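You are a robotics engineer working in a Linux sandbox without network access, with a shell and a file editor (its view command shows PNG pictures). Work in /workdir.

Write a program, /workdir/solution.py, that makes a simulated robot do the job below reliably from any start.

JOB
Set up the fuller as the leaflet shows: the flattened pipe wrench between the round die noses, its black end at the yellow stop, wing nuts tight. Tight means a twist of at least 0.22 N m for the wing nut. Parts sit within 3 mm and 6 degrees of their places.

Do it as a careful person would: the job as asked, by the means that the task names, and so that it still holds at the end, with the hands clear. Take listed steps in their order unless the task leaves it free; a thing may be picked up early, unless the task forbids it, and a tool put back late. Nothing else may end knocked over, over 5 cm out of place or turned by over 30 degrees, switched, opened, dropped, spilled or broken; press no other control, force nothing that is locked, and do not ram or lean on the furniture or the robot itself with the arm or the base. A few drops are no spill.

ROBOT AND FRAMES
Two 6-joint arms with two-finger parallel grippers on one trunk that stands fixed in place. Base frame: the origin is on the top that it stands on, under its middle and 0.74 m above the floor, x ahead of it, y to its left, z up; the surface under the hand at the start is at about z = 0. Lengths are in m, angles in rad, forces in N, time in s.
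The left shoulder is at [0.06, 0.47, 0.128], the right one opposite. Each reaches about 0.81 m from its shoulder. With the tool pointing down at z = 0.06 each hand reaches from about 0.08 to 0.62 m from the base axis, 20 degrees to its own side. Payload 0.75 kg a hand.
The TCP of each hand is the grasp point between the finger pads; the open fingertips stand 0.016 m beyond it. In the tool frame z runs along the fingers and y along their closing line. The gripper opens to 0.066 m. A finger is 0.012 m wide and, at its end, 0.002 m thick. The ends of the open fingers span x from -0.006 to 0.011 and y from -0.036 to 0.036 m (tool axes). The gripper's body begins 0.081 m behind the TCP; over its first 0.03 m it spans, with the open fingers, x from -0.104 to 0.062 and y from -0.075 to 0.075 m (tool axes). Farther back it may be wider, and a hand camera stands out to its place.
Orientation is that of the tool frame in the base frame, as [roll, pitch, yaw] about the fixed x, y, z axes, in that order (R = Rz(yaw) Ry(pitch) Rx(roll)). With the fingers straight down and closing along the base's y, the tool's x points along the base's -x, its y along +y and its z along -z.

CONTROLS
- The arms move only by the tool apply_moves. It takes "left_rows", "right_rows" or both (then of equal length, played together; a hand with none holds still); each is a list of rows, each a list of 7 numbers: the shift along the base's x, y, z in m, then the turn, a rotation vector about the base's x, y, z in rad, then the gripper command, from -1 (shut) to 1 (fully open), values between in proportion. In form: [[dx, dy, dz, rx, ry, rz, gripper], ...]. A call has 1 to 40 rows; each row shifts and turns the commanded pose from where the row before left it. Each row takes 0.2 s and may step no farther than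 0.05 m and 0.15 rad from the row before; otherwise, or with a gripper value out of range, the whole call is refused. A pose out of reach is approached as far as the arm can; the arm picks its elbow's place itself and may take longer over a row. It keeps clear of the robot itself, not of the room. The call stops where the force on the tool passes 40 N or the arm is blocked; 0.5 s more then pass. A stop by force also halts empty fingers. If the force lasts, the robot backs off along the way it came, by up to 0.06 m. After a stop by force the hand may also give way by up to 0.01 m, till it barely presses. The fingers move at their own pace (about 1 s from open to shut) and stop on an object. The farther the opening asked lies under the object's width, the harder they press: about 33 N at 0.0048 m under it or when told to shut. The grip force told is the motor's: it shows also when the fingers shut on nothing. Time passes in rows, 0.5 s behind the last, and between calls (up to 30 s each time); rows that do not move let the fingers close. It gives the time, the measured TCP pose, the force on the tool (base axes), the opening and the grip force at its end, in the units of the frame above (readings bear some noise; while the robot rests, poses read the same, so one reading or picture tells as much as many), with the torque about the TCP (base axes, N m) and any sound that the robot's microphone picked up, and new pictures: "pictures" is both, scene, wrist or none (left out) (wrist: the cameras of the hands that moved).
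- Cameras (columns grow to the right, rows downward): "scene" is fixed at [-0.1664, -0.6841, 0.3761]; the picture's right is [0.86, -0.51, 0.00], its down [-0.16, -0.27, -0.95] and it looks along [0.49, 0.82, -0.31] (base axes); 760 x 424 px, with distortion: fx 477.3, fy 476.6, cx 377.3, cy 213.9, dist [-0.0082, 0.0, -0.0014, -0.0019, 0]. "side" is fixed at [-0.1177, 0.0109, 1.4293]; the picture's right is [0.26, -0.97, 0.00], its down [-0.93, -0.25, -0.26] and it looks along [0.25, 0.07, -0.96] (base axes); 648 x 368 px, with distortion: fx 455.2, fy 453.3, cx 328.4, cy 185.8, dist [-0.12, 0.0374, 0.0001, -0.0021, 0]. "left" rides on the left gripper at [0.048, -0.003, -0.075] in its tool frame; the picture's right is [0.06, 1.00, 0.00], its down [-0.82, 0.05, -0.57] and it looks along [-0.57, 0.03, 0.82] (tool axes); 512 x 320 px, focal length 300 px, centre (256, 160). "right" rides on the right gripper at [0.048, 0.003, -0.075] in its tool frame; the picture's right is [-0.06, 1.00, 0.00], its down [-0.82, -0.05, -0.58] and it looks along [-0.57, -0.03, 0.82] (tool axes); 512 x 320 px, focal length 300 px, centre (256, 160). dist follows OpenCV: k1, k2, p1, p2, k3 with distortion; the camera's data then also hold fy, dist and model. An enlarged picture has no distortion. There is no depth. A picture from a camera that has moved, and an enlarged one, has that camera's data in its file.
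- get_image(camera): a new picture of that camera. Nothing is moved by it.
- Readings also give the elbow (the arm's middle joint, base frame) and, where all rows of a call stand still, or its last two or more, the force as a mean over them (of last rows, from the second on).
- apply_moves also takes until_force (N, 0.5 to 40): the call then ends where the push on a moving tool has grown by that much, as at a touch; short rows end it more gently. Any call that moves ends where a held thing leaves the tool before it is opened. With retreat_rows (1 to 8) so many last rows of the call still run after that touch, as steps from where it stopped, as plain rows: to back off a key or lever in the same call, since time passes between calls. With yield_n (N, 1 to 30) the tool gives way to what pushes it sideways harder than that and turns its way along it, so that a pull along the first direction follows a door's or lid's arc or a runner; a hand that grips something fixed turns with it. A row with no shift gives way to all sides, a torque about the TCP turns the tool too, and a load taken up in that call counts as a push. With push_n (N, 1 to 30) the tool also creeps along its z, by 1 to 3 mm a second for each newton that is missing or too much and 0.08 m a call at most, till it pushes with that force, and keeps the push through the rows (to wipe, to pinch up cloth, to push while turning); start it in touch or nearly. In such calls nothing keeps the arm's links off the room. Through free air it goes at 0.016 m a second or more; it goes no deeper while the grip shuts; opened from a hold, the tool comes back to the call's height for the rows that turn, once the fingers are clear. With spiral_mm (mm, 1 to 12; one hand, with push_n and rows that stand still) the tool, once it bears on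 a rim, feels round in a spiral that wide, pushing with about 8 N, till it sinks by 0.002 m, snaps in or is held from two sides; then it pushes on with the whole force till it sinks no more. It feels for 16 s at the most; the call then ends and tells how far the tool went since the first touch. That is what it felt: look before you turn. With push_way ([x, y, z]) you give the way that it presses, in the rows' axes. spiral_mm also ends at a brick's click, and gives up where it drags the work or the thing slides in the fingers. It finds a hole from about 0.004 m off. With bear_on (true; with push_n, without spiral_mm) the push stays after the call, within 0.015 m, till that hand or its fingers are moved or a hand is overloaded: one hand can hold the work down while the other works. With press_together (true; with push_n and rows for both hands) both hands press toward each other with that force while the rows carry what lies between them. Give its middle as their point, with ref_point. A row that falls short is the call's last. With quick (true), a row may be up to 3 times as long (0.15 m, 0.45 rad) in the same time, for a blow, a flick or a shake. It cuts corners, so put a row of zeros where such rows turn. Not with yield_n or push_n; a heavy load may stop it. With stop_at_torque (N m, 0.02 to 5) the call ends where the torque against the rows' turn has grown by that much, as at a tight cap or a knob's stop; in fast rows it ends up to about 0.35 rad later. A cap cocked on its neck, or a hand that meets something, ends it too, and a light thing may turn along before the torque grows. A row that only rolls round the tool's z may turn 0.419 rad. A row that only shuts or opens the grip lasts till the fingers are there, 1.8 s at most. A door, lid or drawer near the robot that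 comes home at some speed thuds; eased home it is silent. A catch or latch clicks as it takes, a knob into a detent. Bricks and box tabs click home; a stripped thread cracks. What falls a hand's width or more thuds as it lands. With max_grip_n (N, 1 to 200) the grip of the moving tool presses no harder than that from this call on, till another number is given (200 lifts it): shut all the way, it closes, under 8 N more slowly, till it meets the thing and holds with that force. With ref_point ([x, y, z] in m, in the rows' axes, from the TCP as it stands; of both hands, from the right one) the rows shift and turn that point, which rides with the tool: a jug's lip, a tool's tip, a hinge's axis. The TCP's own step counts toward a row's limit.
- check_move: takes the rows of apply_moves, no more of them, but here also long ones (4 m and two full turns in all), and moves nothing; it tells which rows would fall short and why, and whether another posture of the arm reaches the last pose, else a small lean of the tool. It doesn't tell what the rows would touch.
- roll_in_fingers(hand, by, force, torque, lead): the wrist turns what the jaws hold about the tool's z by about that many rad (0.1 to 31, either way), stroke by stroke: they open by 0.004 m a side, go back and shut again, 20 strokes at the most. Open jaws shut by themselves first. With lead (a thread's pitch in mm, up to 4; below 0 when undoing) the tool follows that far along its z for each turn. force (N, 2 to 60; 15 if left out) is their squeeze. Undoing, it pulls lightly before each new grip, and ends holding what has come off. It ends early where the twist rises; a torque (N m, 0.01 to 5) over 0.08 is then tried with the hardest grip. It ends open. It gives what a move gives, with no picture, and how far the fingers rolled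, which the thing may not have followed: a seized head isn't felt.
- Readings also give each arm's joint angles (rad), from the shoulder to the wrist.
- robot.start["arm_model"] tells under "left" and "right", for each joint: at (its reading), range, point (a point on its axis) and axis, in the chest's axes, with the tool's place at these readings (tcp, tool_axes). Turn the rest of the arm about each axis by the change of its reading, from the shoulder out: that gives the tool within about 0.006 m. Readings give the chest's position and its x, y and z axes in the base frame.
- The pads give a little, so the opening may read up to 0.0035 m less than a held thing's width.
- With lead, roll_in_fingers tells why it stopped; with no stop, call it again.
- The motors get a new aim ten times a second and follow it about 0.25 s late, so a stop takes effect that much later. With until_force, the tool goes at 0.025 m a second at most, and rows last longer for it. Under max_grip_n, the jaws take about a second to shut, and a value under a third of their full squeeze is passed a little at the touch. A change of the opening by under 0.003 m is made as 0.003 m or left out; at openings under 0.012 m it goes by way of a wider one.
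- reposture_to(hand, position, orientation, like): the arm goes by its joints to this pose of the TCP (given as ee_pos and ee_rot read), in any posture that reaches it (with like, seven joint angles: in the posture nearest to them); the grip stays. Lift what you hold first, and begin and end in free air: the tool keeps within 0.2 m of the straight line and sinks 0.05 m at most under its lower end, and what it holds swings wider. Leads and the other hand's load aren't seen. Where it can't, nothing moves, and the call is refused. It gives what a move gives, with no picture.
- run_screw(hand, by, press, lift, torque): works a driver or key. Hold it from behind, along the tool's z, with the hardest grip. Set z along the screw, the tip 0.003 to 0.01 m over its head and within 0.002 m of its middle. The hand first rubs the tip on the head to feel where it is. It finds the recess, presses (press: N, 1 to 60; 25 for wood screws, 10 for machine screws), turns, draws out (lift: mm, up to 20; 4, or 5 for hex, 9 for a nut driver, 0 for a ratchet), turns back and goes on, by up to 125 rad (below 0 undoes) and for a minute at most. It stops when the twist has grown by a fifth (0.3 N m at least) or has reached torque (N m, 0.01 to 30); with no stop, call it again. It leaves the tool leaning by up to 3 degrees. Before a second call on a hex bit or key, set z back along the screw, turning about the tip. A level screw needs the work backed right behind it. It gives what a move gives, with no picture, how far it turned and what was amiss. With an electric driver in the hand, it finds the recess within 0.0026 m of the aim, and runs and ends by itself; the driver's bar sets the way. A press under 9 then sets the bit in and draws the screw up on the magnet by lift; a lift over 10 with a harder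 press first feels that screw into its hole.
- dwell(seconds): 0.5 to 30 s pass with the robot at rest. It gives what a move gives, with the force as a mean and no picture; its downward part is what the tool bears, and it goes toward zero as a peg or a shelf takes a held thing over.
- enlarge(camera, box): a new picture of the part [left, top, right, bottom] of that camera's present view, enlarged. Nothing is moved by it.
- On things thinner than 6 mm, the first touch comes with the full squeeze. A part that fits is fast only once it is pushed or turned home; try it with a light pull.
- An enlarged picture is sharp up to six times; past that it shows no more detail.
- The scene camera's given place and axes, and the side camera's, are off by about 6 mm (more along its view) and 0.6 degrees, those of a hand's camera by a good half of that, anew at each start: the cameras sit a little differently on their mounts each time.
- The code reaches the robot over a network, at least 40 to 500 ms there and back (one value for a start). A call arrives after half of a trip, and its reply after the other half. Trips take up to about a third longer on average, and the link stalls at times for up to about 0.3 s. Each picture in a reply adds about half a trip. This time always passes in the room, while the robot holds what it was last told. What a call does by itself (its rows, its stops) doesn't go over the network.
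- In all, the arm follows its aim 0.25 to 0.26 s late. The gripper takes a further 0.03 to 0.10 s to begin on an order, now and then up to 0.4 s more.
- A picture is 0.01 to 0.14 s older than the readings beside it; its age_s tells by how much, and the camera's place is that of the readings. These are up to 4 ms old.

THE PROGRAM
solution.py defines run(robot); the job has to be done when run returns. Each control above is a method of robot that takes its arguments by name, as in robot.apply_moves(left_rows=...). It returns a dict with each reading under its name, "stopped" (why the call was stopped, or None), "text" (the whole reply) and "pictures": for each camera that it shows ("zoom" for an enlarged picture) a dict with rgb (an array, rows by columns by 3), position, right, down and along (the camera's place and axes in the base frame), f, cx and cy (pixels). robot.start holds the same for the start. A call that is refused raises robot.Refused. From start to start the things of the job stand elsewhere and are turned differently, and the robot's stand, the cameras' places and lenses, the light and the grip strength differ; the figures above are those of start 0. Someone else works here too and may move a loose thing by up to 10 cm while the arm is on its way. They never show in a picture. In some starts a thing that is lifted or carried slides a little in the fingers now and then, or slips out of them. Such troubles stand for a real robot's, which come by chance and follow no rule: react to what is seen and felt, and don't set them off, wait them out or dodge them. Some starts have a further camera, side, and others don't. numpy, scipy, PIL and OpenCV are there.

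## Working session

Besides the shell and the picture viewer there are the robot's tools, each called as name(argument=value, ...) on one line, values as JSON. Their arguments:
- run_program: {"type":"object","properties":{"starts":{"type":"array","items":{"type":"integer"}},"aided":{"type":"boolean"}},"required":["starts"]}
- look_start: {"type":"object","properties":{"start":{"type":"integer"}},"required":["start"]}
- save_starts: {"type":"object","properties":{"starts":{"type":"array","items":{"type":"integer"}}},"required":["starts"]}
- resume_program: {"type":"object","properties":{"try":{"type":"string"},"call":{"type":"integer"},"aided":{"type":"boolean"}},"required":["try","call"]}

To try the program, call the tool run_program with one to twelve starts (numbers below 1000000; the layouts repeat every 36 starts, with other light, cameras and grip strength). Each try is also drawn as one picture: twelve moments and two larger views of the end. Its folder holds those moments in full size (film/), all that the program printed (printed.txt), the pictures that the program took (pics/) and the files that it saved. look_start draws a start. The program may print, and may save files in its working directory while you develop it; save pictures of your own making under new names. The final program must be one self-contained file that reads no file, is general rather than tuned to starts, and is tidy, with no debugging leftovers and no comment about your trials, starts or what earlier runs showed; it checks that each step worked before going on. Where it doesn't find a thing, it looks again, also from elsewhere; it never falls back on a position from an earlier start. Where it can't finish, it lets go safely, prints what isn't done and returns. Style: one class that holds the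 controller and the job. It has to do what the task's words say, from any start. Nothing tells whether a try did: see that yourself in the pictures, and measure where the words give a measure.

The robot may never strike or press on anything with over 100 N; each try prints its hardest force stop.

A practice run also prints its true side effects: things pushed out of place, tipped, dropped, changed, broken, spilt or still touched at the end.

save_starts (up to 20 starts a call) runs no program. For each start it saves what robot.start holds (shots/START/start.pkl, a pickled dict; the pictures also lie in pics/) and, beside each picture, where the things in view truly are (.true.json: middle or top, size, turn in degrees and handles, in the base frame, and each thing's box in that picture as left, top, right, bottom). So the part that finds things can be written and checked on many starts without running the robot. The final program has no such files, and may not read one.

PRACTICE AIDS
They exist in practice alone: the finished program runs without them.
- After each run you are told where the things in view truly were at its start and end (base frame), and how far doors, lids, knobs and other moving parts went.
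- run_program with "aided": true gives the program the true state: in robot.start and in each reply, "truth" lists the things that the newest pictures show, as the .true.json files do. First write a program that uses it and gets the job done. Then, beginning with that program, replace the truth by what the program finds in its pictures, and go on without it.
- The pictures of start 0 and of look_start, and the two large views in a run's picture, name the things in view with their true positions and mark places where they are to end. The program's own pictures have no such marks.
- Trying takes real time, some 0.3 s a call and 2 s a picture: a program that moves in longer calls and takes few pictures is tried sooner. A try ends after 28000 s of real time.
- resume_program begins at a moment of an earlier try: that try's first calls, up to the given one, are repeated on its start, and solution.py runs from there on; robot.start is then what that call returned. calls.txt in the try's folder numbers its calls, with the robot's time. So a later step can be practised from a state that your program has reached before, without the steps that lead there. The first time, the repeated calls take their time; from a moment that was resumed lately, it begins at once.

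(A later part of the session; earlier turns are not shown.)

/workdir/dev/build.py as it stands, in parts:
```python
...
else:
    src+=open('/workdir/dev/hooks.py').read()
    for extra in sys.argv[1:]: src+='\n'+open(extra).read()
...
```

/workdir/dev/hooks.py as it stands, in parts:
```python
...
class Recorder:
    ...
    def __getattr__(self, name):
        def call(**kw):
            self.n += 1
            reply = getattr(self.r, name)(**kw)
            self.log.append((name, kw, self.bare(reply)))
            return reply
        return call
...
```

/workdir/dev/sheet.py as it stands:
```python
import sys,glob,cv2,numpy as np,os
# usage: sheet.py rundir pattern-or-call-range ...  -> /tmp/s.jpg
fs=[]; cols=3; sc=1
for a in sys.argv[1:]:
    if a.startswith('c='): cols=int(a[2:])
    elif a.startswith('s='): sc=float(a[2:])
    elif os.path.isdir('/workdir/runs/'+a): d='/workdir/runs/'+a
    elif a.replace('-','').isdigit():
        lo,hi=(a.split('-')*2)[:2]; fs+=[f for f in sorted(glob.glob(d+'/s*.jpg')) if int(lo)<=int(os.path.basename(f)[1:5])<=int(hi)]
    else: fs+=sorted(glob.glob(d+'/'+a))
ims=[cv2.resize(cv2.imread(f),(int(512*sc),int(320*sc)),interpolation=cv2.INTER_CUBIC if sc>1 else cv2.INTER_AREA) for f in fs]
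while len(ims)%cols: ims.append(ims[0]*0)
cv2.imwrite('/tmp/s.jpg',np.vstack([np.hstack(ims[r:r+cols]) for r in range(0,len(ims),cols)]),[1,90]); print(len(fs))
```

run_program(starts=[5,25,2,20,29,0,1,4])

```text
start 5: the program ran to its end; ended at 243 s after 121 calls; force stops 0; side effects: none; picture: runs/021_start5/film.png
truly, at the start (base frame, m): short round-nosed die middle [0.25, -0.3, 0.021], turned -90.0 degrees; stock rest middle [0.063, 0.22, 0.023], turned 165.0 degrees; flattened pipe wrench middle [0.196, 0.333, 0.008], turned 81.0 degrees; die guide middle [0.424, 0.205, 0.013], turned 134.0 degrees; long round-nosed die middle [0.32, -0.38, 0.036], turned -90.0 degrees; spacer sleeve middle [0.367, -0.216, 0.027], turned -119.0 degrees; spacer sleeve middle [0.231, -0.102, 0.027], turned 106.0 degrees; wing nut middle [0.141, -0.284, 0.012], turned -125.0 degrees; wing nut middle [0.153, -0.352, 0.012], turned -139.0 degrees; short flat die middle [0.25, -0.38, 0.021], turned -90.0 degrees; long flat die middle [0.32, -0.3, 0.036], turned -90.0 degrees; work gloves middle [0.611, 0.467, 0.013], turned -90.0 degrees; chain middle [0.61, -0.545, 0.025], turned -90.0 degrees
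truly, at the end (base frame, m): short round-nosed die middle [0.28, -0.02, 0.029], turned -90.0 degrees; stock rest middle [0.18, -0.022, 0.037], turned -90.0 degrees; flattened pipe wrench middle [0.148, 0.048, 0.005], turned -36.0 degrees; die guide middle [0.424, 0.205, 0.013], turned 134.0 degrees; long round-nosed die middle [0.32, -0.38, 0.036], turned -90.0 degrees; spacer sleeve middle [0.367, -0.216, 0.027], turned -119.0 degrees; spacer sleeve middle [0.231, -0.102, 0.027], turned 106.0 degrees; wing nut middle [0.141, -0.284, 0.012], turned -125.0 degrees; wing nut middle [0.153, -0.352, 0.012], turned -139.0 degrees; short flat die middle [0.25, -0.38, 0.021], turned -90.0 degrees; long flat die middle [0.32, -0.3, 0.036], turned -90.0 degrees; chain middle [0.61, -0.545, 0.025], turned -90.0 degrees; work gloves middle [0.611, 0.467, 0.013], turned -90.0 degrees
Not done: wrench, sleeve, guide, wing nut, long die (wrench: no hand can take it).

start 25: the program ran to its end; ended at 14265 s after 3387 calls; force stops 0; side effects: none; picture: runs/021_start25/film.png
truly, at the start (base frame, m): short round-nosed die middle [0.3, -0.25, 0.021], turned -90.0 degrees; stock rest middle [0.232, 0.118, 0.023], turned 178.0 degrees; flattened pipe wrench middle [0.15, 0.256, 0.008], turned 29.0 degrees; die guide middle [0.362, 0.427, 0.013], turned -128.0 degrees; long round-nosed die middle [0.37, -0.33, 0.036], turned -90.0 degrees; spacer sleeve middle [0.19, 0.0, 0.027], turned 20.0 degrees; spacer sleeve middle [0.245, -0.119, 0.027], turned -8.0 degrees; wing nut middle [0.09, -0.198, 0.012], turned -107.0 degrees; wing nut middle [0.139, -0.308, 0.012], turned 47.0 degrees; short flat die middle [0.3, -0.33, 0.021], turned -90.0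 degrees; long flat die middle [0.37, -0.25, 0.036], turned -90.0 degrees; work gloves middle [0.661, 0.517, 0.013], turned -90.0 degrees; chain middle [0.66, -0.495, 0.025], turned -90.0 degrees
truly, at the end (base frame, m): short round-nosed die middle [0.33, 0.03, 0.029], turned -90.0 degrees; stock rest middle [0.231, 0.03, 0.035], turned -90.0 degrees; flattened pipe wrench middle [0.265, 0.018, 0.054], turned -91.0 degrees; die guide middle [0.33, 0.029, 0.079], turned 90.0 degrees; long round-nosed die middle [0.37, -0.33, 0.036], turned -90.0 degrees; spacer sleeve middle [0.33, 0.105, 0.039], turned -13.0 degrees; spacer sleeve middle [0.33, -0.046, 0.039], turned -8.0 degrees; wing nut middle [0.33, 0.105, 0.099], turned -27.0 degrees; wing nut middle [0.33, -0.045, 0.09], turned -31.0 degrees; short flat die middle [0.3, -0.33, 0.021], turned -90.0 degrees; long flat die middle [0.37, -0.25, 0.036], turned -90.0 degrees
Not done: wing nut, long die (wing nut: the nut is not tight).

start 2: the program ran to its end; ended at 354 s after 193 calls; force stops 0; side effects: none; picture: runs/021_start2/film.png
truly, at the start (base frame, m): short round-nosed die middle [0.3, -0.35, 0.021], turned -90.0 degrees; stock rest middle [0.193, -0.18, 0.023], turned 11.0 degrees; flattened pipe wrench middle [0.353, 0.311, 0.008], turned -87.0 degrees; die guide middle [0.213, 0.191, 0.013], turned -177.0 degrees; long round-nosed die middle [0.37, -0.43, 0.036], turned -90.0 degrees; spacer sleeve middle [0.126, -0.333, 0.027], turned 56.0 degrees; spacer sleeve middle [0.217, -0.116, 0.027], turned -89.0 degrees; wing nut middle [0.266, -0.262, 0.012], turned -56.0 degrees; wing nut middle [0.195, -0.459, 0.012], turned -108.0 degrees; short flat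 die middle [0.3, -0.43, 0.021], turned -90.0 degrees; long flat die middle [0.37, -0.35, 0.036], turned -90.0 degrees; work gloves middle [0.661, 0.417, 0.013], turned -90.0 degrees
truly, at the end (base frame, m): short round-nosed die middle [0.33, -0.07, 0.029], turned -90.0 degrees; stock rest middle [0.23, -0.065, 0.039], turned 90.0 degrees; flattened pipe wrench middle [0.401, 0.011, 0.008], turned -174.0 degrees; die guide middle [0.213, 0.191, 0.013], turned -177.0 degrees; long round-nosed die middle [0.37, -0.43, 0.036], turned -90.0 degrees; spacer sleeve middle [0.126, -0.333, 0.027], turned 56.0 degrees; spacer sleeve middle [0.202, -0.199, 0.027], turned -87.0 degrees; wing nut middle [0.266, -0.262, 0.012], turned -56.0 degrees; wing nut middle [0.195, -0.459, 0.012], turned -108.0 degrees; short flat die middle [0.3, -0.43, 0.021], turned -90.0 degrees; long flat die middle [0.37, -0.35, 0.036], turned -90.0 degrees
Not done: wrench, sleeve, guide, wing nut, long die (wrench: it is not where it was).

start 20: the program ran to its end; ended at 990 s after 435 calls; force stops 0; side effects: none; picture: runs/021_start20/film.png
truly, at the start (base frame, m): short round-nosed die middle [0.3, -0.25, 0.021], turned -90.0 degrees; stock rest middle [0.302, 0.293, 0.023], turned -115.0 degrees; flattened pipe wrench middle [0.27, 0.401, 0.008], turned -106.0 degrees; die guide middle [0.453, 0.234, 0.013], turned -68.0 degrees; long round-nosed die middle [0.37, -0.33, 0.036], turned -90.0 degrees; spacer sleeve middle [0.3, -0.142, 0.027], turned 30.0 degrees; spacer sleeve middle [0.264, -0.228, 0.027], turned -143.0 degrees; wing nut middle [0.116, -0.186, 0.012], turned -73.0 degrees; wing nut middle [0.201, -0.325, 0.012], turned -88.0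 degrees; long flat die middle [0.37, -0.25, 0.036], turned -90.0 degrees; short flat die middle [0.3, -0.33, 0.021], turned -90.0 degrees
truly, at the end (base frame, m): short round-nosed die middle [0.33, 0.03, 0.029], turned -90.0 degrees; stock rest middle [0.23, 0.029, 0.035], turned -90.0 degrees; flattened pipe wrench middle [0.269, 0.015, 0.059], turned -96.0 degrees; die guide middle [0.33, 0.03, 0.079], turned -90.0 degrees; long round-nosed die middle [0.37, -0.33, 0.036], turned -90.0 degrees; spacer sleeve middle [0.33, 0.105, 0.039], turned 29.0 degrees; spacer sleeve middle [0.33, -0.045, 0.039], turned -131.0 degrees; wing nut middle [0.123, -0.221, 0.012], turned -76.0 degrees; wing nut middle [0.201, -0.325, 0.012], turned -88.0 degrees; short flat die middle [0.3, -0.33, 0.021], turned -90.0 degrees; long flat die middle [0.37, -0.25, 0.036], turned -90.0 degrees
Not done: wing nut, long die (wing nut: it is not where it was).

start 29: the program ran to its end; ended at 17198 s after 4051 calls; force stops 0; side effects: none; picture: runs/021_start29/film.png
truly, at the start (base frame, m): short round-nosed die middle [0.3, -0.25, 0.021], turned -90.0 degrees; stock rest middle [0.408, 0.203, 0.023], turned -7.0 degrees; flattened pipe wrench middle [0.227, 0.334, 0.008], turned 130.0 degrees; die guide middle [0.138, 0.094, 0.013], turned -97.0 degrees; long round-nosed die middle [0.37, -0.33, 0.036], turned -90.0 degrees; spacer sleeve middle [0.216, 0.185, 0.027], turned 96.0 degrees; spacer sleeve middle [0.174, -0.199, 0.027], turned -75.0 degrees; wing nut middle [0.122, -0.185, 0.012], turned 58.0 degrees; wing nut middle [0.136, -0.298, 0.012], turned -69.0 degrees; long flat die middle [0.37, -0.25, 0.036], turned -90.0 degrees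; short flat die middle [0.3, -0.33, 0.021], turned -90.0 degrees; leaflet middle [0.577, -0.088, 0.133], turned -88.0 degrees
truly, at the end (base frame, m): short round-nosed die middle [0.33, 0.029, 0.029], turned -90.0 degrees; stock rest middle [0.23, 0.029, 0.035], turned 90.0 degrees; flattened pipe wrench middle [0.274, 0.018, 0.059], turned -91.0 degrees; die guide middle [0.331, 0.029, 0.079], turned -90.0 degrees; long round-nosed die middle [0.37, -0.33, 0.036], turned -90.0 degrees; spacer sleeve middle [0.331, 0.105, 0.039], turned 103.0 degrees; spacer sleeve middle [0.33, -0.045, 0.039], turned -90.0 degrees; wing nut middle [0.33, 0.105, 0.098], turned -36.0 degrees; wing nut middle [0.33, -0.045, 0.09], turned 150.0 degrees; short flat die middle [0.3, -0.33, 0.021], turned -90.0 degrees; long flat die middle [0.37, -0.25, 0.036], turned -90.0 degrees
Not done: wing nut, long die (wing nut: the nut is not tight).

start 0: the program ran to its end; ended at 17736 s after 4195 calls; force stops 0; side effects: none; picture: runs/021_start0/film.png
truly, at the start (base frame, m): short round-nosed die middle [0.3, -0.15, 0.021], turned -90.0 degrees; stock rest middle [0.381, 0.301, 0.023], turned -128.0 degrees; flattened pipe wrench middle [0.28, 0.525, 0.008], turned 69.0 degrees; die guide middle [0.302, 0.399, 0.013], turned 1.0 degrees; long round-nosed die middle [0.37, -0.23, 0.036], turned -90.0 degrees; spacer sleeve middle [0.092, 0.064, 0.027], turned 73.0 degrees; spacer sleeve middle [0.202, 0.048, 0.027], turned 167.0 degrees; wing nut middle [0.151, -0.098, 0.012], turned -108.0 degrees; wing nut middle [0.088, -0.249, 0.012], turned 37.0 degrees; long flat die middle [0.37, -0.15, 0.036], turned -90.0 degrees; short flat die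 middle [0.3, -0.23, 0.021], turned -90.0 degrees; leaflet middle [0.592, 0.094, 0.133], turned -70.0 degrees
truly, at the end (base frame, m): short round-nosed die middle [0.33, 0.13, 0.029], turned 90.0 degrees; stock rest middle [0.23, 0.13, 0.035], turned -90.0 degrees; flattened pipe wrench middle [0.267, 0.118, 0.054], turned -90.0 degrees; die guide middle [0.331, 0.129, 0.079], turned -90.0 degrees; long round-nosed die middle [0.37, -0.23, 0.036], turned -90.0 degrees; spacer sleeve middle [0.33, 0.204, 0.039], turned 11.0 degrees; spacer sleeve middle [0.33, 0.054, 0.039], turned 164.0 degrees; wing nut middle [0.33, 0.055, 0.098], turned -31.0 degrees; wing nut middle [0.088, -0.249, 0.012], turned 37.0 degrees; short flat die middle [0.3, -0.23, 0.021], turned -90.0 degrees; long flat die middle [0.37, -0.15, 0.036], turned -90.0 degrees
Not done: wing nut, long die (wing nut: the nut is not tight).

start 1: the program ran to its end; ended at 243 s after 120 calls; force stops 0; side effects: none; picture: runs/021_start1/film.png
truly, at the start (base frame, m): short round-nosed die middle [0.25, -0.3, 0.021], turned -90.0 degrees; stock rest middle [0.31, 0.4, 0.023], turned -91.0 degrees; flattened pipe wrench middle [0.118, 0.29, 0.008], turned -95.0 degrees; die guide middle [0.175, 0.132, 0.013], turned -175.0 degrees; long round-nosed die middle [0.32, -0.38, 0.036], turned -90.0 degrees; spacer sleeve middle [0.253, -0.181, 0.027], turned 165.0 degrees; spacer sleeve middle [0.231, -0.505, 0.027], turned -21.0 degrees; wing nut middle [0.138, -0.198, 0.012], turned -124.0 degrees; wing nut middle [0.083, -0.289, 0.012], turned -104.0 degrees; short flat die middle [0.25, -0.38, 0.021], turned -90.0 degrees; long flat die middle [0.32, -0.3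, 0.036], turned -90.0 degrees; work gloves middle [0.611, 0.467, 0.013], turned -90.0 degrees; leaflet middle [0.486, -0.085, 0.133], turned -88.0 degrees
truly, at the end (base frame, m): short round-nosed die middle [0.28, -0.02, 0.029], turned -90.0 degrees; stock rest middle [0.18, -0.02, 0.035], turned -90.0 degrees; flattened pipe wrench middle [0.267, 0.264, 0.005], turned 105.0 degrees; die guide middle [0.175, 0.132, 0.013], turned -175.0 degrees; long round-nosed die middle [0.32, -0.38, 0.036], turned -90.0 degrees; spacer sleeve middle [0.253, -0.181, 0.027], turned 165.0 degrees; spacer sleeve middle [0.231, -0.505, 0.027], turned -21.0 degrees; wing nut middle [0.138, -0.198, 0.012], turned -124.0 degrees; wing nut middle [0.083, -0.289, 0.012], turned -104.0 degrees; short flat die middle [0.25, -0.38, 0.021], turned -90.0 degrees; long flat die middle [0.32, -0.3, 0.036], turned -90.0 degrees; chain middle [0.61, -0.545, 0.025], turned -90.0 degrees; work gloves middle [0.611, 0.467, 0.013], turned -90.0 degrees
Not done: wrench, sleeve, guide, wing nut, long die (wrench: no hand can take it).

start 4: the program ran to its end; ended at 13834 s after 3514 calls; force stops 0; side effects: none; picture: runs/021_start4/film.png
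truly, at the start (base frame, m): short round-nosed die middle [0.3, -0.25, 0.021], turned -90.0 degrees; stock rest middle [0.262, 0.363, 0.023], turned -146.0 degrees; flattened pipe wrench middle [0.062, 0.105, 0.008], turned 90.0 degrees; die guide middle [0.435, 0.201, 0.013], turned -85.0 degrees; long round-nosed die middle [0.37, -0.33, 0.036], turned -90.0 degrees; spacer sleeve middle [0.353, -0.128, 0.027], turned -176.0 degrees; spacer sleeve middle [0.305, -0.134, 0.027], turned -69.0 degrees; wing nut middle [0.143, -0.103, 0.012], turned -95.0 degrees; wing nut middle [0.253, -0.317, 0.012], turned -91.0 degrees; short flat die middle [0.3, -0.33, 0.021], turned -90.0 degrees; long flat die middle [0.37, -0.25, 0.036], turned -90.0 degrees
truly, at the end (base frame, m): short round-nosed die middle [0.33, 0.03, 0.029], turned -90.0 degrees; stock rest middle [0.23, 0.03, 0.035], turned 89.0 degrees; flattened pipe wrench middle [0.266, 0.019, 0.054], turned -92.0 degrees; die guide middle [0.33, 0.03, 0.079], turned -90.0 degrees; long round-nosed die middle [0.37, -0.33, 0.036], turned -90.0 degrees; spacer sleeve middle [0.329, -0.045, 0.039], turned -164.0 degrees; spacer sleeve middle [0.331, 0.105, 0.039], turned -55.0 degrees; wing nut middle [0.33, 0.105, 0.098], turned 148.0 degrees; wing nut middle [0.33, -0.045, 0.09], turned -30.0 degrees; short flat die middle [0.3, -0.33, 0.021], turned -90.0 degrees; long flat die middle [0.37, -0.25, 0.036], turned -90.0 degrees
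Not done: wing nut, long die (wing nut: the nut is not tight).
```

```bash
cd /workdir; cat > dev/tr.sh <<'EOF'
#!/bin/bash
# tr.sh RUN [from-pattern] [exclude] [width] : compact trace
sed -n "/${2:-.}/,\$p" /workdir/runs/$1/trace.txt | grep -v "${3:-base True\|CHECKP\|base False 0.00}" | sed 's/\[ */[/g; s/  */ /g; s/\. / /g; s/\.\]/]/g' | cut -c1-${4:-170}
EOF
dev/tr.sh 021_start5 | head -70
```

```text
28 51s rack 0.44
28 51s guide [(0.6, [424.0, 203.0, -1.0], 1.0), (0.19, [381.0, 248.0, 0.0], 1.0), (0.07, [620.0, 557.0, 1.0], 1.0)]
28 51s wrench [(0.59, [195.0, 322.0, -0.0], 1.0)]
28 51s stock rest [(0.47, [64.0, 220.0, -0.0], 1.0)]
28 51s wing nut [(0.57, [148.0, -351.0, -0.0], 1.0), (0.52, [138.0, -284.0, -0.0], 1.0)]
28 51s sleeve [(0.49, [363.0, -218.0, -0.0], 1.0), (0.48, [228.0, -103.0, -0.0], 1.0), (0.16, [582.0, 361.0, 0.0], 1.0)]
30 51s LEG short die right 0.57 True 44.00 10.00
33 68s sight short die p0.74 0.51 [-0.8 -2.5 0.1 0.4 -0.1 3.3]
35 71s sight short die p0.83 0.54 [0.6 -0.2 -0.8 0.4 -0.1 -9.3]
37 73s sight short die p0.85 0.54 [0.6 -0.1 0.7 -0.7 -0.3 1.9]
39 75s grip short die [0 0.1 0.4 0.5 1.4 0.3] 43.40 44.00
41 78s held short die 0.26 0.58 SLID 0.58 [-0.2 -0 2 -0.1 -20.3 0.7]
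44 83s held short die 0.50 0.52 0.50 [0 0 -0.1 -0 0.9 -0.8]
44 83s hover [-1.6 1.3 32.8 -0.6 -3.7 14.6]
49 87s held short die 0.54 0.56 0.54 [0 -0 -0.6 0.7 6.5 0.9]
49 87s hover [-0.2 -0.6 20.3 -5.1 9.2 -3.1]
54 92s lower [0.6 2.5 14 9.4 -3.9 4.8] [-0.4 0.6 2.3]
55 99s stopped stopped in row 5 (right hand): it sank and bears again, or is held from two sides; the commanded pose is now the measured one
55 99s spiral [1.2 -0.4 0.1 22.4 -13.9 1.3]
56 100s lower [1.5 0.2 -0.2 5.4 -3.2 -0.2] [-5.9 -10.2 6.7]
56 100s seated [1.5 0.2 -0.2 5.4 -3.2 -0.2]
60 104s SITS short die 0.45 [0.1 0.1 0.8 -5.8 6.6 -4.6]
64 110s LEG stock rest left 1.41 True 14.00 20.00
68 122s sight stock rest p0.90 0.63 [-1.2 -3.5 -0.8 -4.6 -0.2 4.4]
70 124s sight stock rest p0.88 0.57 [0.5 0 -0.1 -2.5 -2.4 -1.9]
73 127s sight stock rest p0.81 0.53 [-0.3 0.4 -0 1 -0.4 -0.5]
74 129s grip stock rest [-0.4 0.9 0.1 -2.8 3 3.9] 13.60 14.00
76 131s held stock rest 0.58 0.60 0.58 [-0.1 -0 0.1 1 -3.3 -1.5]
79 139s held stock rest 0.52 0.51 0.52 [-0.1 -0 0.2 0.1 -2 -0.6]
79 139s hover [-1.5 -2.2 34.9 0.2 3.8 -2.3]
81 141s held stock rest 0.48 0.48 0.48 [-0.1 -0 0.1 0.4 -1.8 -0.9]
81 141s hover [-0.5 0.8 20.4 1 4 -4.6]
83 143s lower [0.4 -0.3 10.3 -7 -5.4 -0.6] [-0.2 3.7 9.1]
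84 144s lower [0.9 -3 8.9 -19 -8.9 1.1] [-0.9 -1.2 11.3]
85 151s stopped stopped in row 5 (left hand): it sank and bears again, or is held from two sides; the commanded pose is now the measured one
85 151s spiral [0.9 -5.5 2.3 -28.9 -6 0.6]
86 152s lower [0.8 -5.3 2 -11.8 1.1 -4.6] [-3.1 15.9 11.1]
87 168s stopped stopped in row 5 (left hand): it sank and bears again, or is held from two sides; the commanded pose is now the measured one
87 168s spiral [-0 -4.5 -0.1 -44.8 -10.5 5 ]
88 170s lower [0 -4.1 0.2 -4.6 1.8 1.9] [-5 14.7 7.9]
88 170s seated [0 -4.1 0.2 -4.6 1.8 1.9]
92 176s SITS stock rest 0.50 [-0.1 -0.1 2.8 35.1 -2.1 -5.1]
94 176s LEG wrench left 0.59 True 24.00 0.00
97 183s sight wrench p0.82 0.71 [-1.6 -0.6 0.2 2.5 8.5 14 ]
99 185s sight wrench p0.86 0.73 [-0.3 -0.3 -0.7 1.7 5.1 1.9]
103 189s sight wrench p0.90 0.72 [-0.4 0.3 -0.8 -0 4.6 0.2]
105 191s grip wrench [0.2 -0 0.6 0.3 2.8 1.5] 25.10 24.00
107 193s held wrench 0.36 0.76 SLID 0.76 [-0.7 0 -0.9 0.7 -218.4 -8.9]
107 193s tight route 1.30
109 199s stopped stopped in row 20 (left hand): the held thing left the tool; the commanded pose is now the measured one
109 199s SETBACK the way was blocked
114 205s sight wrench p0.05 0.01 [-0.3 1.4 -199.8 1.1 -0.6 5.6]
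117 208s sight wrench p0.02 0.01 [-8.3 -31 -199.5 -1.2 0.1 85.8]
117 208s wrench [(0.38, [138.0, 50.0, 15.0], -1.0)]
117 208s SETBACK no hand can take it
117 208s SETBACK no hand can take it
117 208s SETBACK no hand can take it
117 208s SETBACK no hand can take it
117 208s SETBACK no hand can take it
117 208s SETBACK no hand can take it
117 208s SETBACK no hand can take it
117 208s SETBACK no hand can take it
117 208s SETBACK no hand can take it
117 208s SETBACK no hand can take it
117 208s SETBACK no hand can take it
117 208s SETBACK no hand can take it
121 243s END cpu 101.42
```

```bash
cd /workdir && python3 - <<'EOF'
s=open('dev/hooks.py').read()
s=s.replace('''            self.n += 1
''','''            self.n += 1
            if self.n > globals().get("MAX_CALLS", 800) or self.log[-1][2].get("t", 0) - self.start["t"] > globals().get("MAX_TIME", 1700):
                print("DEV LIMIT"); raise KeyboardInterrupt
''')
open('dev/hooks.py','w').write(s)
EOF
dev/tr.sh 021_start1 "LEG wrench" | head -20; echo; dev/tr.sh 021_start2 "LEG stock" | head -90
```

```text
95 171s LEG wrench left 1.50 True 24.00 10.00
98 178s sight wrench p0.92 0.73 [0.6 2.4 0 -0.8 -13.9 3 ]
100 181s sight wrench p0.95 0.75 [0.3 0.3 -1.1 -1 -10.3 0.8]
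103 185s sight wrench p0.97 0.71 [0 0.1 -0.7 -1.3 1.3 -1.7]
104 187s grip wrench [-0.2 -0.8 -0.6 -1.8 -1.6 -3.7] 24.90 24.00
106 190s held wrench 0.26 0.81 SLID 0.81 [-2.5 0.1 -1.8 -0.1 -258.7 -0.8]
106 190s tight route 0.87
108 195s stopped stopped in row 14 (left hand): the held thing left the tool; the commanded pose is now the measured one
108 195s SETBACK the way was blocked
113 203s sight wrench p0.00 0.00 [0 0 0 0 0 0]
116 207s sight wrench p0.00 0.00 [0 0 0 0 0 0]
116 207s wrench [(0.39, [269.0, 256.0, 15.0], -1.0)]
116 207s SETBACK no hand can take it
116 207s SETBACK no hand can take it
116 207s SETBACK no hand can take it
116 207s SETBACK no hand can take it
116 207s SETBACK no hand can take it
116 207s SETBACK no hand can take it
116 207s SETBACK no hand can take it
116 207s SETBACK no hand can take it

59 106s LEG stock rest right 0.02 True 14.00 0.00
62 111s sight stock rest p0.88 0.55 [-1.1 2.8 0 -4.5 -1 -6.2]
64 114s sight stock rest p0.80 0.48 [-0 -0 0 -1.3 -2.7 1.2]
67 118s sight stock rest p0.67 0.38 [-0 0.2 -0 -0.6 -0.8 -0.3]
69 120s grip stock rest [0.8 -1 -0.1 6.4 1.6 -5.4] 13.70 14.00
71 122s held stock rest 0.40 0.45 0.40 [1.3 -0.1 0.3 0.9 2.9 2.4]
74 129s held stock rest 0.44 0.44 0.44 [0.2 -0 -0.1 0.2 -1.6 0.9]
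74 129s hover [-0.7 2.7 35.4 4.8 1.2 3.9]
76 131s held stock rest 0.45 0.45 0.45 [0 -0 -0.1 -0.2 -0.9 -0.6]
76 131s hover [-0.7 -0.2 21.3 -1.1 2.9 2.7]
78 134s lower [0.4 0.7 10.1 7.5 -3.2 1.5] [0.9 2.3 9.9]
79 135s lower [0 4 7.5 16.8 -4.9 0.1] [-0.3 3.1 10.7]
80 152s spiral [0.1 7.3 3.2 22.4 -7.5 -5.3]
81 153s lower [-0.1 7.3 2.9 14.2 -4.8 -3.7] [-1.6 -1.8 13.6]
82 170s spiral [-0.4 6.5 2.2 -57.6 20 11.7]
83 172s lower [0.2 9.9 0.7 12.3 -5.9 0 ] [-2 -7.1 17.8]
83 172s seated [0.2 9.9 0.7 12.3 -5.9 0 ]
87 177s SITS stock rest 0.29 [0 0.1 2.2 -17.7 7.5 -11.5]
89 177s LEG sleeve right 4.17 False 22.00 0.00
92 191s sight sleeve p0.92 0.70 [-0.4 3.4 -0 5.7 -2 2.5]
94 194s sight sleeve p0.92 0.68 [-0.1 0.3 0.2 4.9 -0.7 -20.1]
97 197s sight sleeve p0.84 0.61 [-0.2 -0.3 -0.3 -3.9 1.6 -17.7]
98 199s grip sleeve [0.2 0.1 -0.1 -1.3 -5.3 -13.3] 21.10 22.00
100 201s held sleeve 0.61 0.62 0.61 [-0.4 0.1 -0.1 -2.8 -2.5 0.1]
103 205s held sleeve 0.61 0.61 0.61 [-0.1 -0.2 0.1 3.5 -0.1 0 ]
105 208s lower [0.3 0.4 -0.4 3.1 -3.7 -0.5] [-1.9 -3.9 15.7]
112 217s LEG wrench left 2.09 True 24.00 10.00
115 223s sight wrench p0.96 0.73 [3.6 0.4 0.5 0.7 -20.6 -8.8]
117 225s sight wrench p0.95 0.72 [0.2 0.4 -0.8 -0.8 -8.8 -2 ]
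120 229s sight wrench p0.92 0.64 [0.1 0 -0.8 -2.6 -4.6 -1.1]
121 230s grip wrench [-0.8 0.5 -0.4 -4.6 -0.6 -2.8] 25.10 24.00
123 233s held wrench 0.22 0.84 SLID 0.84 [-3.3 0 -1.1 -0.4 -247.1 5.8]
125 238s stopped stopped in row 16 (left hand): the held thing left the tool; the commanded pose is now the measured one
125 238s SETBACK the way was blocked
133 253s sight wrench p0.09 0.02 [1.4 49.8 -101.1 -2.2 0.8 4.3]
138 264s sight wrench p0.19 0.03 [10.9 -21.9 -102.4 1.2 0.1 -104.4]
138 264s wrench [(0.43, [410.0, 10.0, 1.0], 1.0)]
140 264s LEG wrench left 17.20 False 24.00 30.00
143 273s sight wrench p0.29 0.18 [-0.7 4.9 0.5 3.2 0.4 -1.7]
143 273s SETBACK it is not where it was
147 278s sight wrench p0.75 0.44 [1.2 -0.4 -0.5 3.6 0 5.2]
149 278s LEG wrench left 23.86 False 24.00 40.00
152 287s sight wrench p0.28 0.16 [-2 6.5 0.5 -1.8 1 -13.9]
152 287s SETBACK it is not where it was
156 293s sight wrench p0.68 0.42 [0.1 0.2 -0 1.8 -3.1 0.7]
158 293s LEG wrench left 29.81 False 24.00 40.00
161 302s sight wrench p0.31 0.17 [-2.2 6.2 0.3 0 -0.8 -16 ]
161 302s SETBACK it is not where it was
165 308s sight wrench p0.77 0.48 [-0.3 0 0 -0 -2.4 -0.1]
167 308s LEG wrench left 35.92 False 24.00 40.00
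170 317s sight wrench p0.33 0.19 [-1.1 6.3 0.2 -3.1 1.8 8.3]
170 317s SETBACK it is not where it was
174 323s sight wrench p0.73 0.47 [0.3 0.3 0 3 -1.2 0.7]
176 323s LEG wrench left 41.70 False 24.00 30.00
179 332s sight wrench p0.46 0.24 [-1.5 4.3 0.6 -5.5 0.8 -5.6]
179 332s SETBACK it is not where it was
183 338s sight wrench p0.71 0.45 [0.1 -0 -0.1 -0.3 -2.3 0.5]
185 338s LEG wrench left 47.88 False 24.00 40.00
188 346s sight wrench p0.28 0.16 [-1.9 5.9 0.4 -3.2 1 -7.9]
188 346s SETBACK it is not where it was
193 354s END cpu 60.05
```

```bash
cd /workdir && for r in 014_start5 014_start25 021_start25 021_start0 021_start4 021_start20 021_start29; do echo $r; dev/tr.sh $r "LEG wrench" | grep "wrench\|lower\|seated\|hover\|stopped\|RETRY" | grep -v sight | sed '/placed\|SITS/q' | head -24; done; grep -n '"wrench": kind' runs/014_start5/solution.py
```

```text
014_start5
101 205s LEG wrench left 0.60 True 0.00
112 220s grip wrench [-0.4 -0.7 -2 -5.2 7.7 -1.3] 25.10 24.00
114 223s held wrench 0.63 [0.4 -0.3 -1.6 1.2 -163.1 -8.5]
118 235s held wrench 0.25 [0.6 -0.2 -0.7 -0.8 -40.5 7.3]
118 235s hover [2.3 -2.6 34.2 11.8 -1.9 -4.1]
123 240s held wrench 0.27 [0.4 -0.2 -1.6 -1.5 -47.8 12.4]
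123 240s hover [-1.9 0.9 24.9 0.4 -1.2 -1.3]
128 244s lower [1.4 -2.3 8.3 -3.4 -1.3 2.2] [1.4 -2.2 2.4]
129 245s lower [1.8 -2.5 6.2 -10.6 -6.2 4.6] [2.6 -4.6 12.7]
131 248s held wrench 0.64 [-3.5 0.2 0.7 -1.5 -92.8 5.6]
131 248s seated [2.8 -2.5 5.3 -5.4 -93.4 -7 ]
153 282s hover [-1 -0.4 99.9 2.9 -3 0.3]
158 286s hover [1.9 1.6 87 2.3 -1.8 -3.4]
163 291s lower [0.6 1.4 72.9 7.5 -4.8 2.6] [0.1 -0.5 1.7]
164 293s lower [0.5 0.9 54.9 8.9 -2.8 0.8] [0.4 0.6 2.6]
165 294s lower [0.2 0.6 37.4 7 -5.9 -2.1] [0.3 -0.9 2.7]
166 296s lower [0.1 0 19.6 2.8 -4.8 0.8] [1 -2 2.7]
167 298s lower [-0 -0.1 1.8 4.8 -1.8 -0 ] [-1.3 -1.4 3.1]
168 299s lower [-0.1 -0.2 0.2 2.6 -1.5 1 ] [-1.8 -5 12.9]
169 300s seated [0.6 0.2 0.1 3.8 -3.9 3.3]
191 324s hover [-1.3 0.2 104.3 1.8 4.7 -3.9]
195 327s hover [-0.5 -0.4 88.5 -5.2 3.3 5.3]
197 330s lower [0.1 -0.4 70.9 0.2 1 -6.9] [6.9 15.5 1.5]
198 331s lower [-0.2 -0.2 51.1 4.3 -0.5 -7.1] [-0.5 -0.6 -2.1]
014_start25
95 153s LEG wrench left 0.42 True 0.00
104 166s grip wrench [-0.2 -1.2 -0.4 -0.2 -3 -1.2] 25.10 24.00
106 168s held wrench 0.30 [3.8 -0.2 0.8 1.5 152.5 -11.2]
109 178s held wrench 0.11 [2.6 0 0.5 -0 36.4 -0.5]
109 178s hover [-1.1 1 31.5 14.4 8.7 -9.9]
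114 183s held wrench 0.14 [1.4 0.1 0.3 -1.4 24.8 -2.2]
114 183s hover [-2 1.7 23.3 7.1 5 8 ]
117 186s lower [-2 -0.8 10.1 0 -0.1 -1.2] [-0.3 0.3 1.9]
118 188s lower [1.1 -0.4 2.7 -5.1 -2.2 -3.6] [0.7 -1.4 3.1]
119 189s lower [1.2 -0.2 1.9 -3.1 -2.2 -3.9] [0.9 0.4 1.7]
121 191s held wrench 0.55 [-2 0.1 0.3 -1.6 64.7 9.3]
121 191s seated [0.6 0.9 2.4 -4.5 -62.1 -17.1]
146 234s hover [0.3 1.4 102.9 -0.1 -5.5 4.3]
149 237s hover [0.2 -0.6 87.5 -1.9 6.9 1.5]
152 240s lower [-0 -0.5 76.1 -0.2 -3.4 -0.2] [0.7 1.1 1.9]
153 242s lower [-0.1 -0.4 63 2.7 -6.4 -0 ] [-0.7 0.5 2.5]
154 244s lower [-0.1 -0.5 51.1 5.2 -8 0.1] [0.2 0.9 1.4]
155 246s lower [-0.4 -0.3 39.3 9.7 -8.5 0.2] [-2 -1.8 -0.1]
156 248s lower [-0.2 -0.5 27.3 6.4 -6.2 -1.7] [0.4 -0.4 1.6]
157 250s lower [-0.3 -0.2 14.1 3.9 -4.6 -1.6] [-1.1 -2 1.3]
158 252s lower [0.1 -0.1 2.7 6.4 -6.2 -1.4] [0.2 1.6 1.3]
159 253s lower [0.1 0.1 1.1 8.1 -7.3 -1.4] [2 3.8 2.1]
160 254s seated [0.5 -0.2 0.5 6.9 -8.6 0.6]
021_start25
113 184s LEG wrench left 0.59 True 24.00 0.00
122 196s grip wrench [-0.9 0.9 0.6 4.5 -2.3 4.4] 25.10 24.00
124 198s held wrench 0.14 0.31 SLID 0.31 [4.6 0.2 1.6 2.7 139.6 2.4]
127 206s held wrench 0.12 0.13 0.12 [0.7 0 0.4 -0.8 1.8 0.1]
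127 206s hover [2 -0.6 34.6 7.3 9.5 7.3]
132 211s held wrench 0.11 0.12 0.11 [-0.3 0 -0.2 0.6 -0.4 0.9]
132 211s hover [-1.7 2.1 23.4 12.2 3 4.3]
137 216s lower [-0.4 -1.1 13.4 -8.8 0.6 -1.9] [-1 -2.4 2.9]
138 218s lower [-0.2 -1.2 6.8 -10.8 -1.4 2.3] [-0.5 -1.6 2.7]
139 219s lower [1.6 -1.8 0.7 -11.7 -7.4 0.3] [2.3 -1.4 3.3]
140 220s seated [0.1 -2.2 -0.2 -6.8 -2.4 -10.4]
144 226s SITS wrench 0.58 [-1.5 -2.2 0 -3.5 -0.1 -39.1]
021_start0
115 183s LEG wrench left 0.97 True 24.00 0.00
124 199s grip wrench [-0.4 -0.3 1 4.5 4.1 3.3] 25.00 24.00
126 202s held wrench 0.70 0.70 0.70 [0.1 0.1 0.3 0.1 -0 -4.4]
130 214s held wrench 0.72 0.72 0.72 [0 -0 0.1 0.8 -3.5 0.8]
130 214s hover [-1 -1.1 33.6 2.9 9.5 -3.4]
135 218s held wrench 0.66 0.66 0.66 [-0.1 -0 -0 0.5 -2.3 0.7]
135 218s hover [-2.8 1.2 24.1 7.3 -0.1 -1.7]
140 223s lower [2.1 -2.8 10.7 -5.1 0.2 -0.3] [0.8 -0.4 -2.2]
141 224s lower [2.2 -2.8 2.8 -3.3 -0.6 -0.7] [1.1 0.8 -1.2]
142 225s lower [2.3 -1.9 -0.8 -2.4 -1.5 -1 ] [2.1 -0.2 3 ]
143 227s seated [0.7 -2.4 -0.8 4.9 12.4 -6 ]
147 231s SITS wrench 0.46 [-0.2 -1.8 -0 0.8 3.7 -10.5]
021_start4
92 138s LEG wrench left 6.25 False 24.00 30.00
101 154s grip wrench [0.1 0.6 0.4 -0.6 -3 -2.6] 25.00 24.00
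103 156s held wrench 0.10 0.54 SLID 0.54 [-2.3 0 0.4 -1.3 -197.5 -3.1]
106 162s held wrench 0.24 0.65 SLID 0.65 [-5.3 0 -0 -1.7 -277.6 -5.2]
108 165s lower [-0.3 -0.1 -2.3 3 -1.3 -3 ] [0.6 0.3 9.1]
113 169s LEG wrench left 5.79 True 24.00 0.00
123 180s grip wrench [-0.8 0.5 0.3 -2.3 -11.2 2.5] 24.20 24.00
125 182s held wrench 0.15 0.55 SLID 0.55 [2 0.6 7.5 -1.6 132.4 -12.5]
128 190s held wrench 0.05 0.24 SLID 0.24 [6.7 0 8.1 -1.3 8.8 -0.1]
128 190s hover [-0.2 -1.3 38.2 7 -4.1 -5.6]
133 195s held wrench 0.22 0.32 SLID 0.32 [5 0.4 2.1 -3.8 -48.6 -6.8]
133 195s hover [-8 2.9 18.1 12.7 -38.7 8.3]
138 200s lower [-0.4 -1.4 12 0 -3.2 -0 ] [1.5 -1.9 -0.1]
139 201s lower [-1.3 -2.3 3.8 -4.9 -0.9 -2.5] [-0.7 1.7 0.7]
140 202s lower [-1 -1.5 -2.9 -2 -1.1 -2.3] [-0.6 -0.3 0.7]
141 203s seated [-3.4 -1.8 -4.1 3.2 3.7 -3.7]
145 208s SITS wrench 0.54 [0.1 -1.5 -0.1 2.2 -21.3 -32.1]
021_start20
95 172s LEG wrench left 0.28 True 24.00 0.00
104 187s grip wrench [1 0.1 -1.7 -2.5 -0.5 -9.8] 24.80 24.00
106 190s held wrench 0.11 0.61 SLID 0.61 [-2.9 -0 -2.1 -1.4 -260.1 8.1]
109 200s held wrench 0.15 0.17 0.15 [0.8 -0.1 0.4 0 -1.4 0.9]
109 200s hover [3.3 3.1 34.9 7.4 -6.1 6.1]
114 205s held wrench 0.16 0.20 0.16 [0.9 -0.1 0.4 -0.3 -1.5 2.3]
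114 205s hover [-2.2 -0.2 24.1 3.4 -3.8 1.1]
119 211s lower [0.6 -0.9 12.2 -5 -7.1 0.2] [0.7 -0.2 1.4]
120 212s lower [2 -1.2 6.9 -5.9 -7.3 2 ] [1 -0.9 2.2]
121 214s lower [2.1 -0.9 3.8 -4.9 -6.3 4 ] [2 -0.8 8 ]
122 215s lower [2.2 -0.9 3.8 -7.6 -8.5 4.9] [1.3 0.3 8 ]
123 217s seated [4.2 -1.7 4.8 -2.9 -12.5 -3.8]
127 222s SITS wrench 0.29 [-0.1 -1.3 0 0.8 -1.7 17.3]
021_start29
127 254s LEG wrench left 0.56 True 24.00 0.00
137 274s grip wrench [0.9 -0.1 1.4 -1.3 -12.5 2.1] 25.00 24.00
139 277s held wrench 0.28 0.73 SLID 0.73 [-4.5 0.1 1.8 0.1 -228.8 -5.5]
142 286s held wrench 0.06 0.15 SLID 0.15 [1 0 0.1 -0.2 -15.9 -1.4]
142 286s hover [-0.9 -0.1 33.3 4.4 -1.5 -1.1]
147 292s held wrench 0.09 0.19 SLID 0.19 [1.5 0 -1.9 -0.3 -43.8 0.2]
147 292s hover [-2 0.7 20.5 1.6 3.1 1.7]
152 299s lower [1.1 -1.2 13.8 -3.5 0.5 -3.2] [-0.3 1.2 2.1]
153 300s lower [2.4 -1.8 7.9 -8.3 -4.7 1 ] [0.5 -0.4 1.9]
154 302s lower [2.7 -1.8 3.8 -8.1 -6.8 3.7] [3.3 -4.8 9.2]
155 303s lower [2.6 -2 3.8 -10.1 -6.8 4.1] [0.3 0.3 9.3]
156 305s seated [6 -2.4 4.6 -8.6 -5 6 ]
160 311s SITS wrench 0.29 [0.4 -2.2 0.1 1 -0.8 -10.1]
667:        "wrench": kind_of(wrench_shape(), RED, (-Z, Z, -Y), 1, [((12, 0, 7), Y, 24, 0), ((55, 0, 7), Y, 24, 3)], [(-62.5, 0, 46, 180)], 14.7),
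```

```bash
cd /workdir && python3 dev/sheet.py 021_start5 's0103_sight*' 's0107_held*' 021_start20 's0106_held*' 's0109_held*' 021_start25 's0124_held*' 's0127_held*' 021_start0 's0126_held*' 021_start4 's0106_held*' 's0125_held*' c=3
```

```text
9
```

View /tmp/s.jpg

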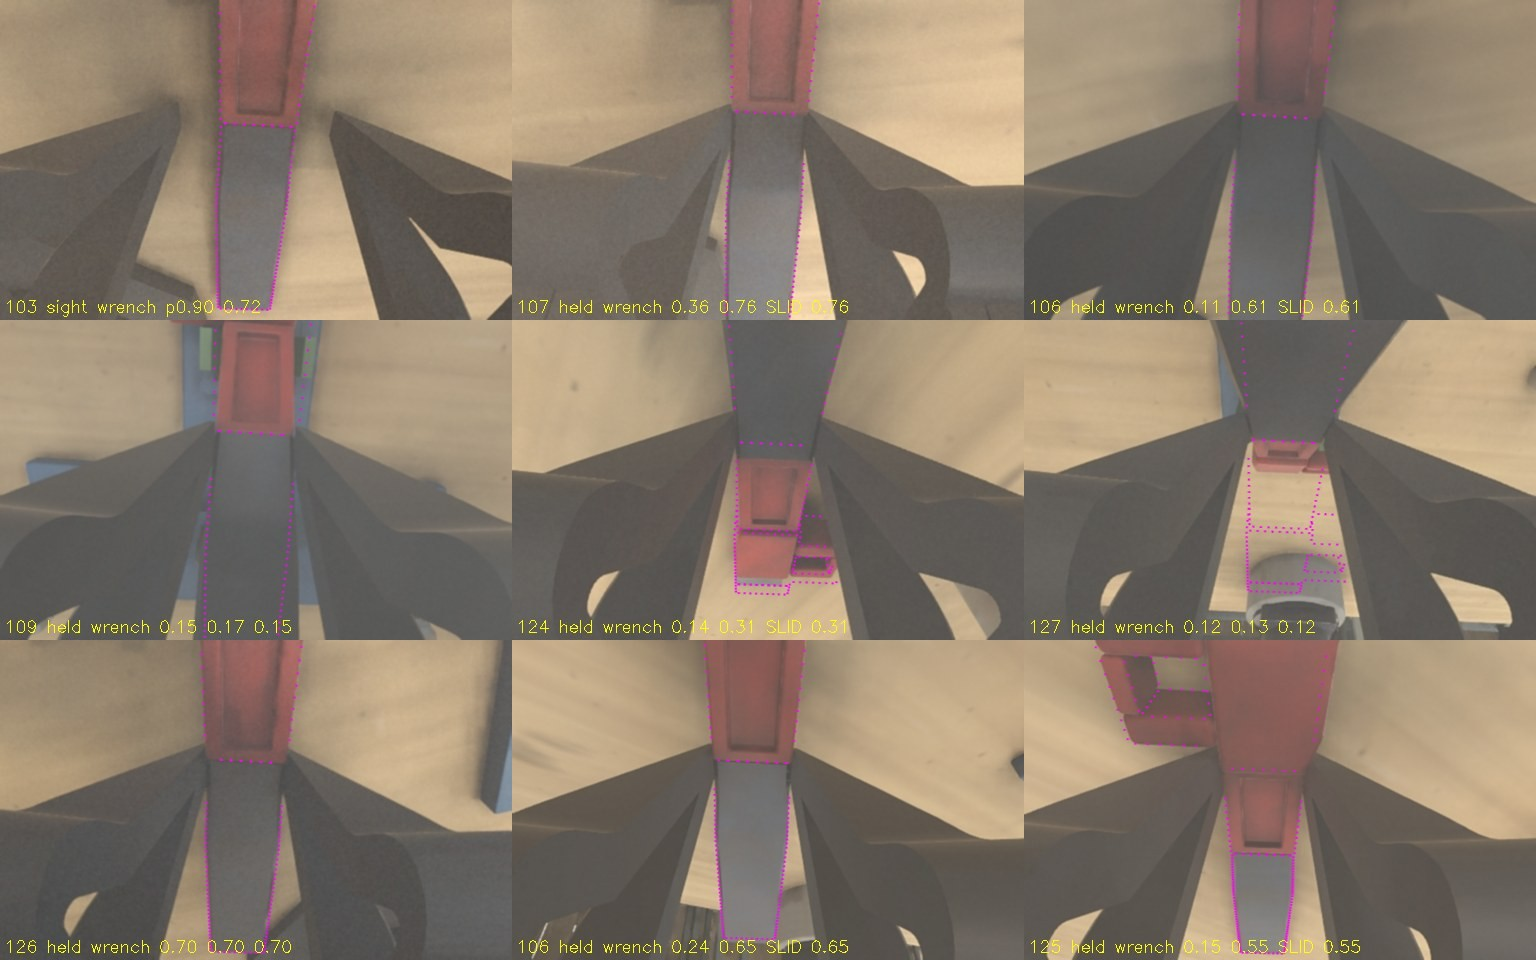

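```bash
cd /workdir && for s in 5 25 2 20 29 0 1 4; do echo "== $s"; awk '/LEG/{n=0; on=($4!="wrench" && $0!~/False/); if(on) printf "\n%s %s %s %s:", $4,$5,$(NF-1),$NF} /lower|spiral/{ if(on && n++<(5)) {s=$0; sub(/^[0-9]+ [0-9]+s /,"",s); gsub(/\[ +/,"[",s); gsub(/ +/," ",s); split(s,a," "); printf " %s%s,%s,%s]", substr(a[1],1,1),a[2],a[3],a[4]}} /RETRY/{printf " RETRY"} /SITS/{if(on) {s=$0; sub(/.*SITS [a-z ]*/,"",s); gsub(/ +/," ",s); printf " SITS %s", s}}' runs/021_start$s/trace.txt | grep "lo\|l\[" | grep -v "^sleeve" | cut -c1-210; done
```

```text
== 5
short die 44.00 10.00: l[0.6,2.5,14.] s[1.2,-0.4,0.1] l[1.5,0.2,-0.2] SITS 0.45 [ 0.1 0.1 0.8 -5.8 6.6 -4.6]
stock rest 14.00 20.00: l[0.4,-0.3,10.3] l[0.9,-3.,8.9] s[0.9,-5.5,2.3] l[0.8,-5.3,2.] s[-0.,-4.5,-0.1] SITS 0.50 [-0.1 -0.1 2.8 35.1 -2.1 -5.1]
== 25
short die 44.00 10.00: l[1.1,0.5,5.8] l[1.3,0.7,-0.5] SITS 0.57 [ 0. 0.1 0.6 -9.8 4.4 -5.8]
stock rest 42.00 0.00: l[0.2,0.8,8.2] l[0.6,0.2,0.3] SITS 0.51 [ 0.1 0.1 0.6 -3.6 1.9 -6.2]
guide left 25.60 0.00: l[-0.6,1.4,20.1] l[-1.5,1.4,10.7] l[-1.5,1.2,10.4] s[0.1,-1.4,0.] l[0.,-1.,-0.1] SITS 0.53 [-0.2 -0.2 0.8 5. 2.1 2.4]
wing nut 20.40 10.00: l[0.5,0.3,1.1] SITS 0.64 [ 0. -0.2 1.4 -0.9 -2.6 14.2]
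wing nut 20.40 30.00: l[0.2,0.1,-0.6] SITS 0.45 [ 0. 0.1 0.6 -5.4 13.4 -0.2]
== 2
short die 44.00 10.00: l[1.6,-0.,8.3] l[1.9,0.3,-0.4] SITS 0.53 [ 0. -0. 0.9 0.2 5.6 0.6]
stock rest 14.00 0.00: l[0.4,0.7,10.1] l[0.,4.,7.5] s[0.1,7.3,3.2] l[-0.1,7.3,2.9] s[-0.4,6.5,2.2] SITS 0.29 [ 0. 0.1 2.2 -17.7 7.5 -11.5]
== 20
short die 44.00 10.00: l[-1.3,1.5,10.8] l[-0.8,1.9,10.9] s[1.8,0.1,-0.5] l[1.9,0.3,-1.] SITS 0.54 [ 0. -0. -0. 0.1 2.2 2. ]
stock rest 14.00 0.00: l[0.1,0.1,7.4] l[0.2,-0.,-0.3] SITS 0.55 [-0.1 0. -0.2 -5.6 -0.3 -1. ]
guide left 25.60 0.00: l[1.,0.6,21.4] l[0.3,0.2,7.6] l[0.6,0.3,0.3] SITS 0.50 [-0. 0.1 -0.1 0.3 3.5 0.5]
== 29
short die 44.00 10.00: l[0.9,-0.4,4.7] l[0.8,-0.3,-0.6] SITS 0.57 [ 0. -0.1 0.4 11.5 0.3 7.9]
stock rest 42.00 0.00: l[0.7,-0.5,12.] l[0.6,-0.5,11.8] s[0.6,-0.9,1.] l[0.5,-0.6,1.] SITS 0.43 [ 0.1 -0.1 1.1 3.4 6. 0.8]
guide left 25.60 20.00: l[1.3,-0.2,22.2] l[1.7,-1.2,10.6] l[1.9,-1.9,10.3] s[0.7,-1.,0.5] l[1.1,-1.5,0.4] SITS 0.49 [ 0.6 -0.1 0.9 6.6 14.8 0.1]
wing nut 20.40 10.00: l[-0.5,-0.5,0.9] SITS 0.57 [-0. -0.2 1.3 -1.1 -1.1 15.8]
wing nut 44.00 30.00: l[0.,0.1,0.6] SITS 0.45 [ 0.1 -0. 0.6 -6.7 5.5 -0.1]
== 0
short die 44.00 10.00: l[-0.5,-0.9,11.6] l[1.1,0.2,2.5] l[1.,-0.,-0.2] SITS 0.53 [ 0. 0. 0.1 -3.7 2.2 -0.7]
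stock rest 42.00 20.00: l[0.6,-0.6,4.5] l[0.3,-0.7,0.6] SITS 0.38 [-0. -0.1 0.8 2.8 -0.4 4. ]
guide left 25.60 0.00: l[-1.,0.7,18.2] l[-1.1,0.6,5.6] l[-0.9,0.5,4.6] s[-0.8,-1.6,4.3] l[-0.8,-1.8,4.1] RETRY RETRY SITS 0.51 [ 0.2 -0.2 0.8 4.6 2.4 4.4]
wing nut 20.40 20.00: l[-1.6,-0.2,5.3] l[-0.2,-0.1,0.2] SITS 0.57 [-0. -0.1 0.2 1.2 9. 9.3]
== 1
short die 44.00 10.00: l[1.,0.1,7.5] l[1.7,0.6,-0.4] SITS 0.49 [ 0. 0. 1.3 -4.1 5.6 -0.4]
stock rest 42.00 10.00: l[0.1,-1.,9.9] s[0.4,-0.4,-0.8] l[0.4,-0.4,-0.9] SITS 0.54 [ 0. -0.2 -0.2 8.6 4.8 4.7]
== 4
short die 44.00 10.00: l[0.6,1.2,11.2] l[0.9,0.9,5.9] l[1.5,0.9,2.2] l[1.5,0.7,-0.3] SITS 0.54 [ 0.1 0.1 1. -8.4 7.6 -6. ]
stock rest 14.00 0.00: l[-0.2,-0.,3.6] l[0.3,-1.4,-0.4] SITS 0.63 [ 0.2 -0.2 0.5 5. 2.9 1.4]
guide left 25.60 0.00: l[-0.8,0.6,17.1] l[-0.5,0.6,2.5] l[-0.5,0.1,-0.6] SITS 0.55 [-0.5 0.2 -0.6 -4.2 -2. 0.5]
wing nut 44.00 0.00: l[0.2,0.2,2.7] l[0.,0.2,-0.8] SITS 0.51 [ 0. -0.2 -0.9 10.3 1.3 1.6]
wing nut 20.40 30.00: l[2.7,2.,5.2] l[3.,3.1,5.3] s[0.1,-0.2,-0.1] l[0.,-0.3,-0.2] SITS 0.53 [ 0.1 -0.2 0.7 3.7 1.8 19.4]
```

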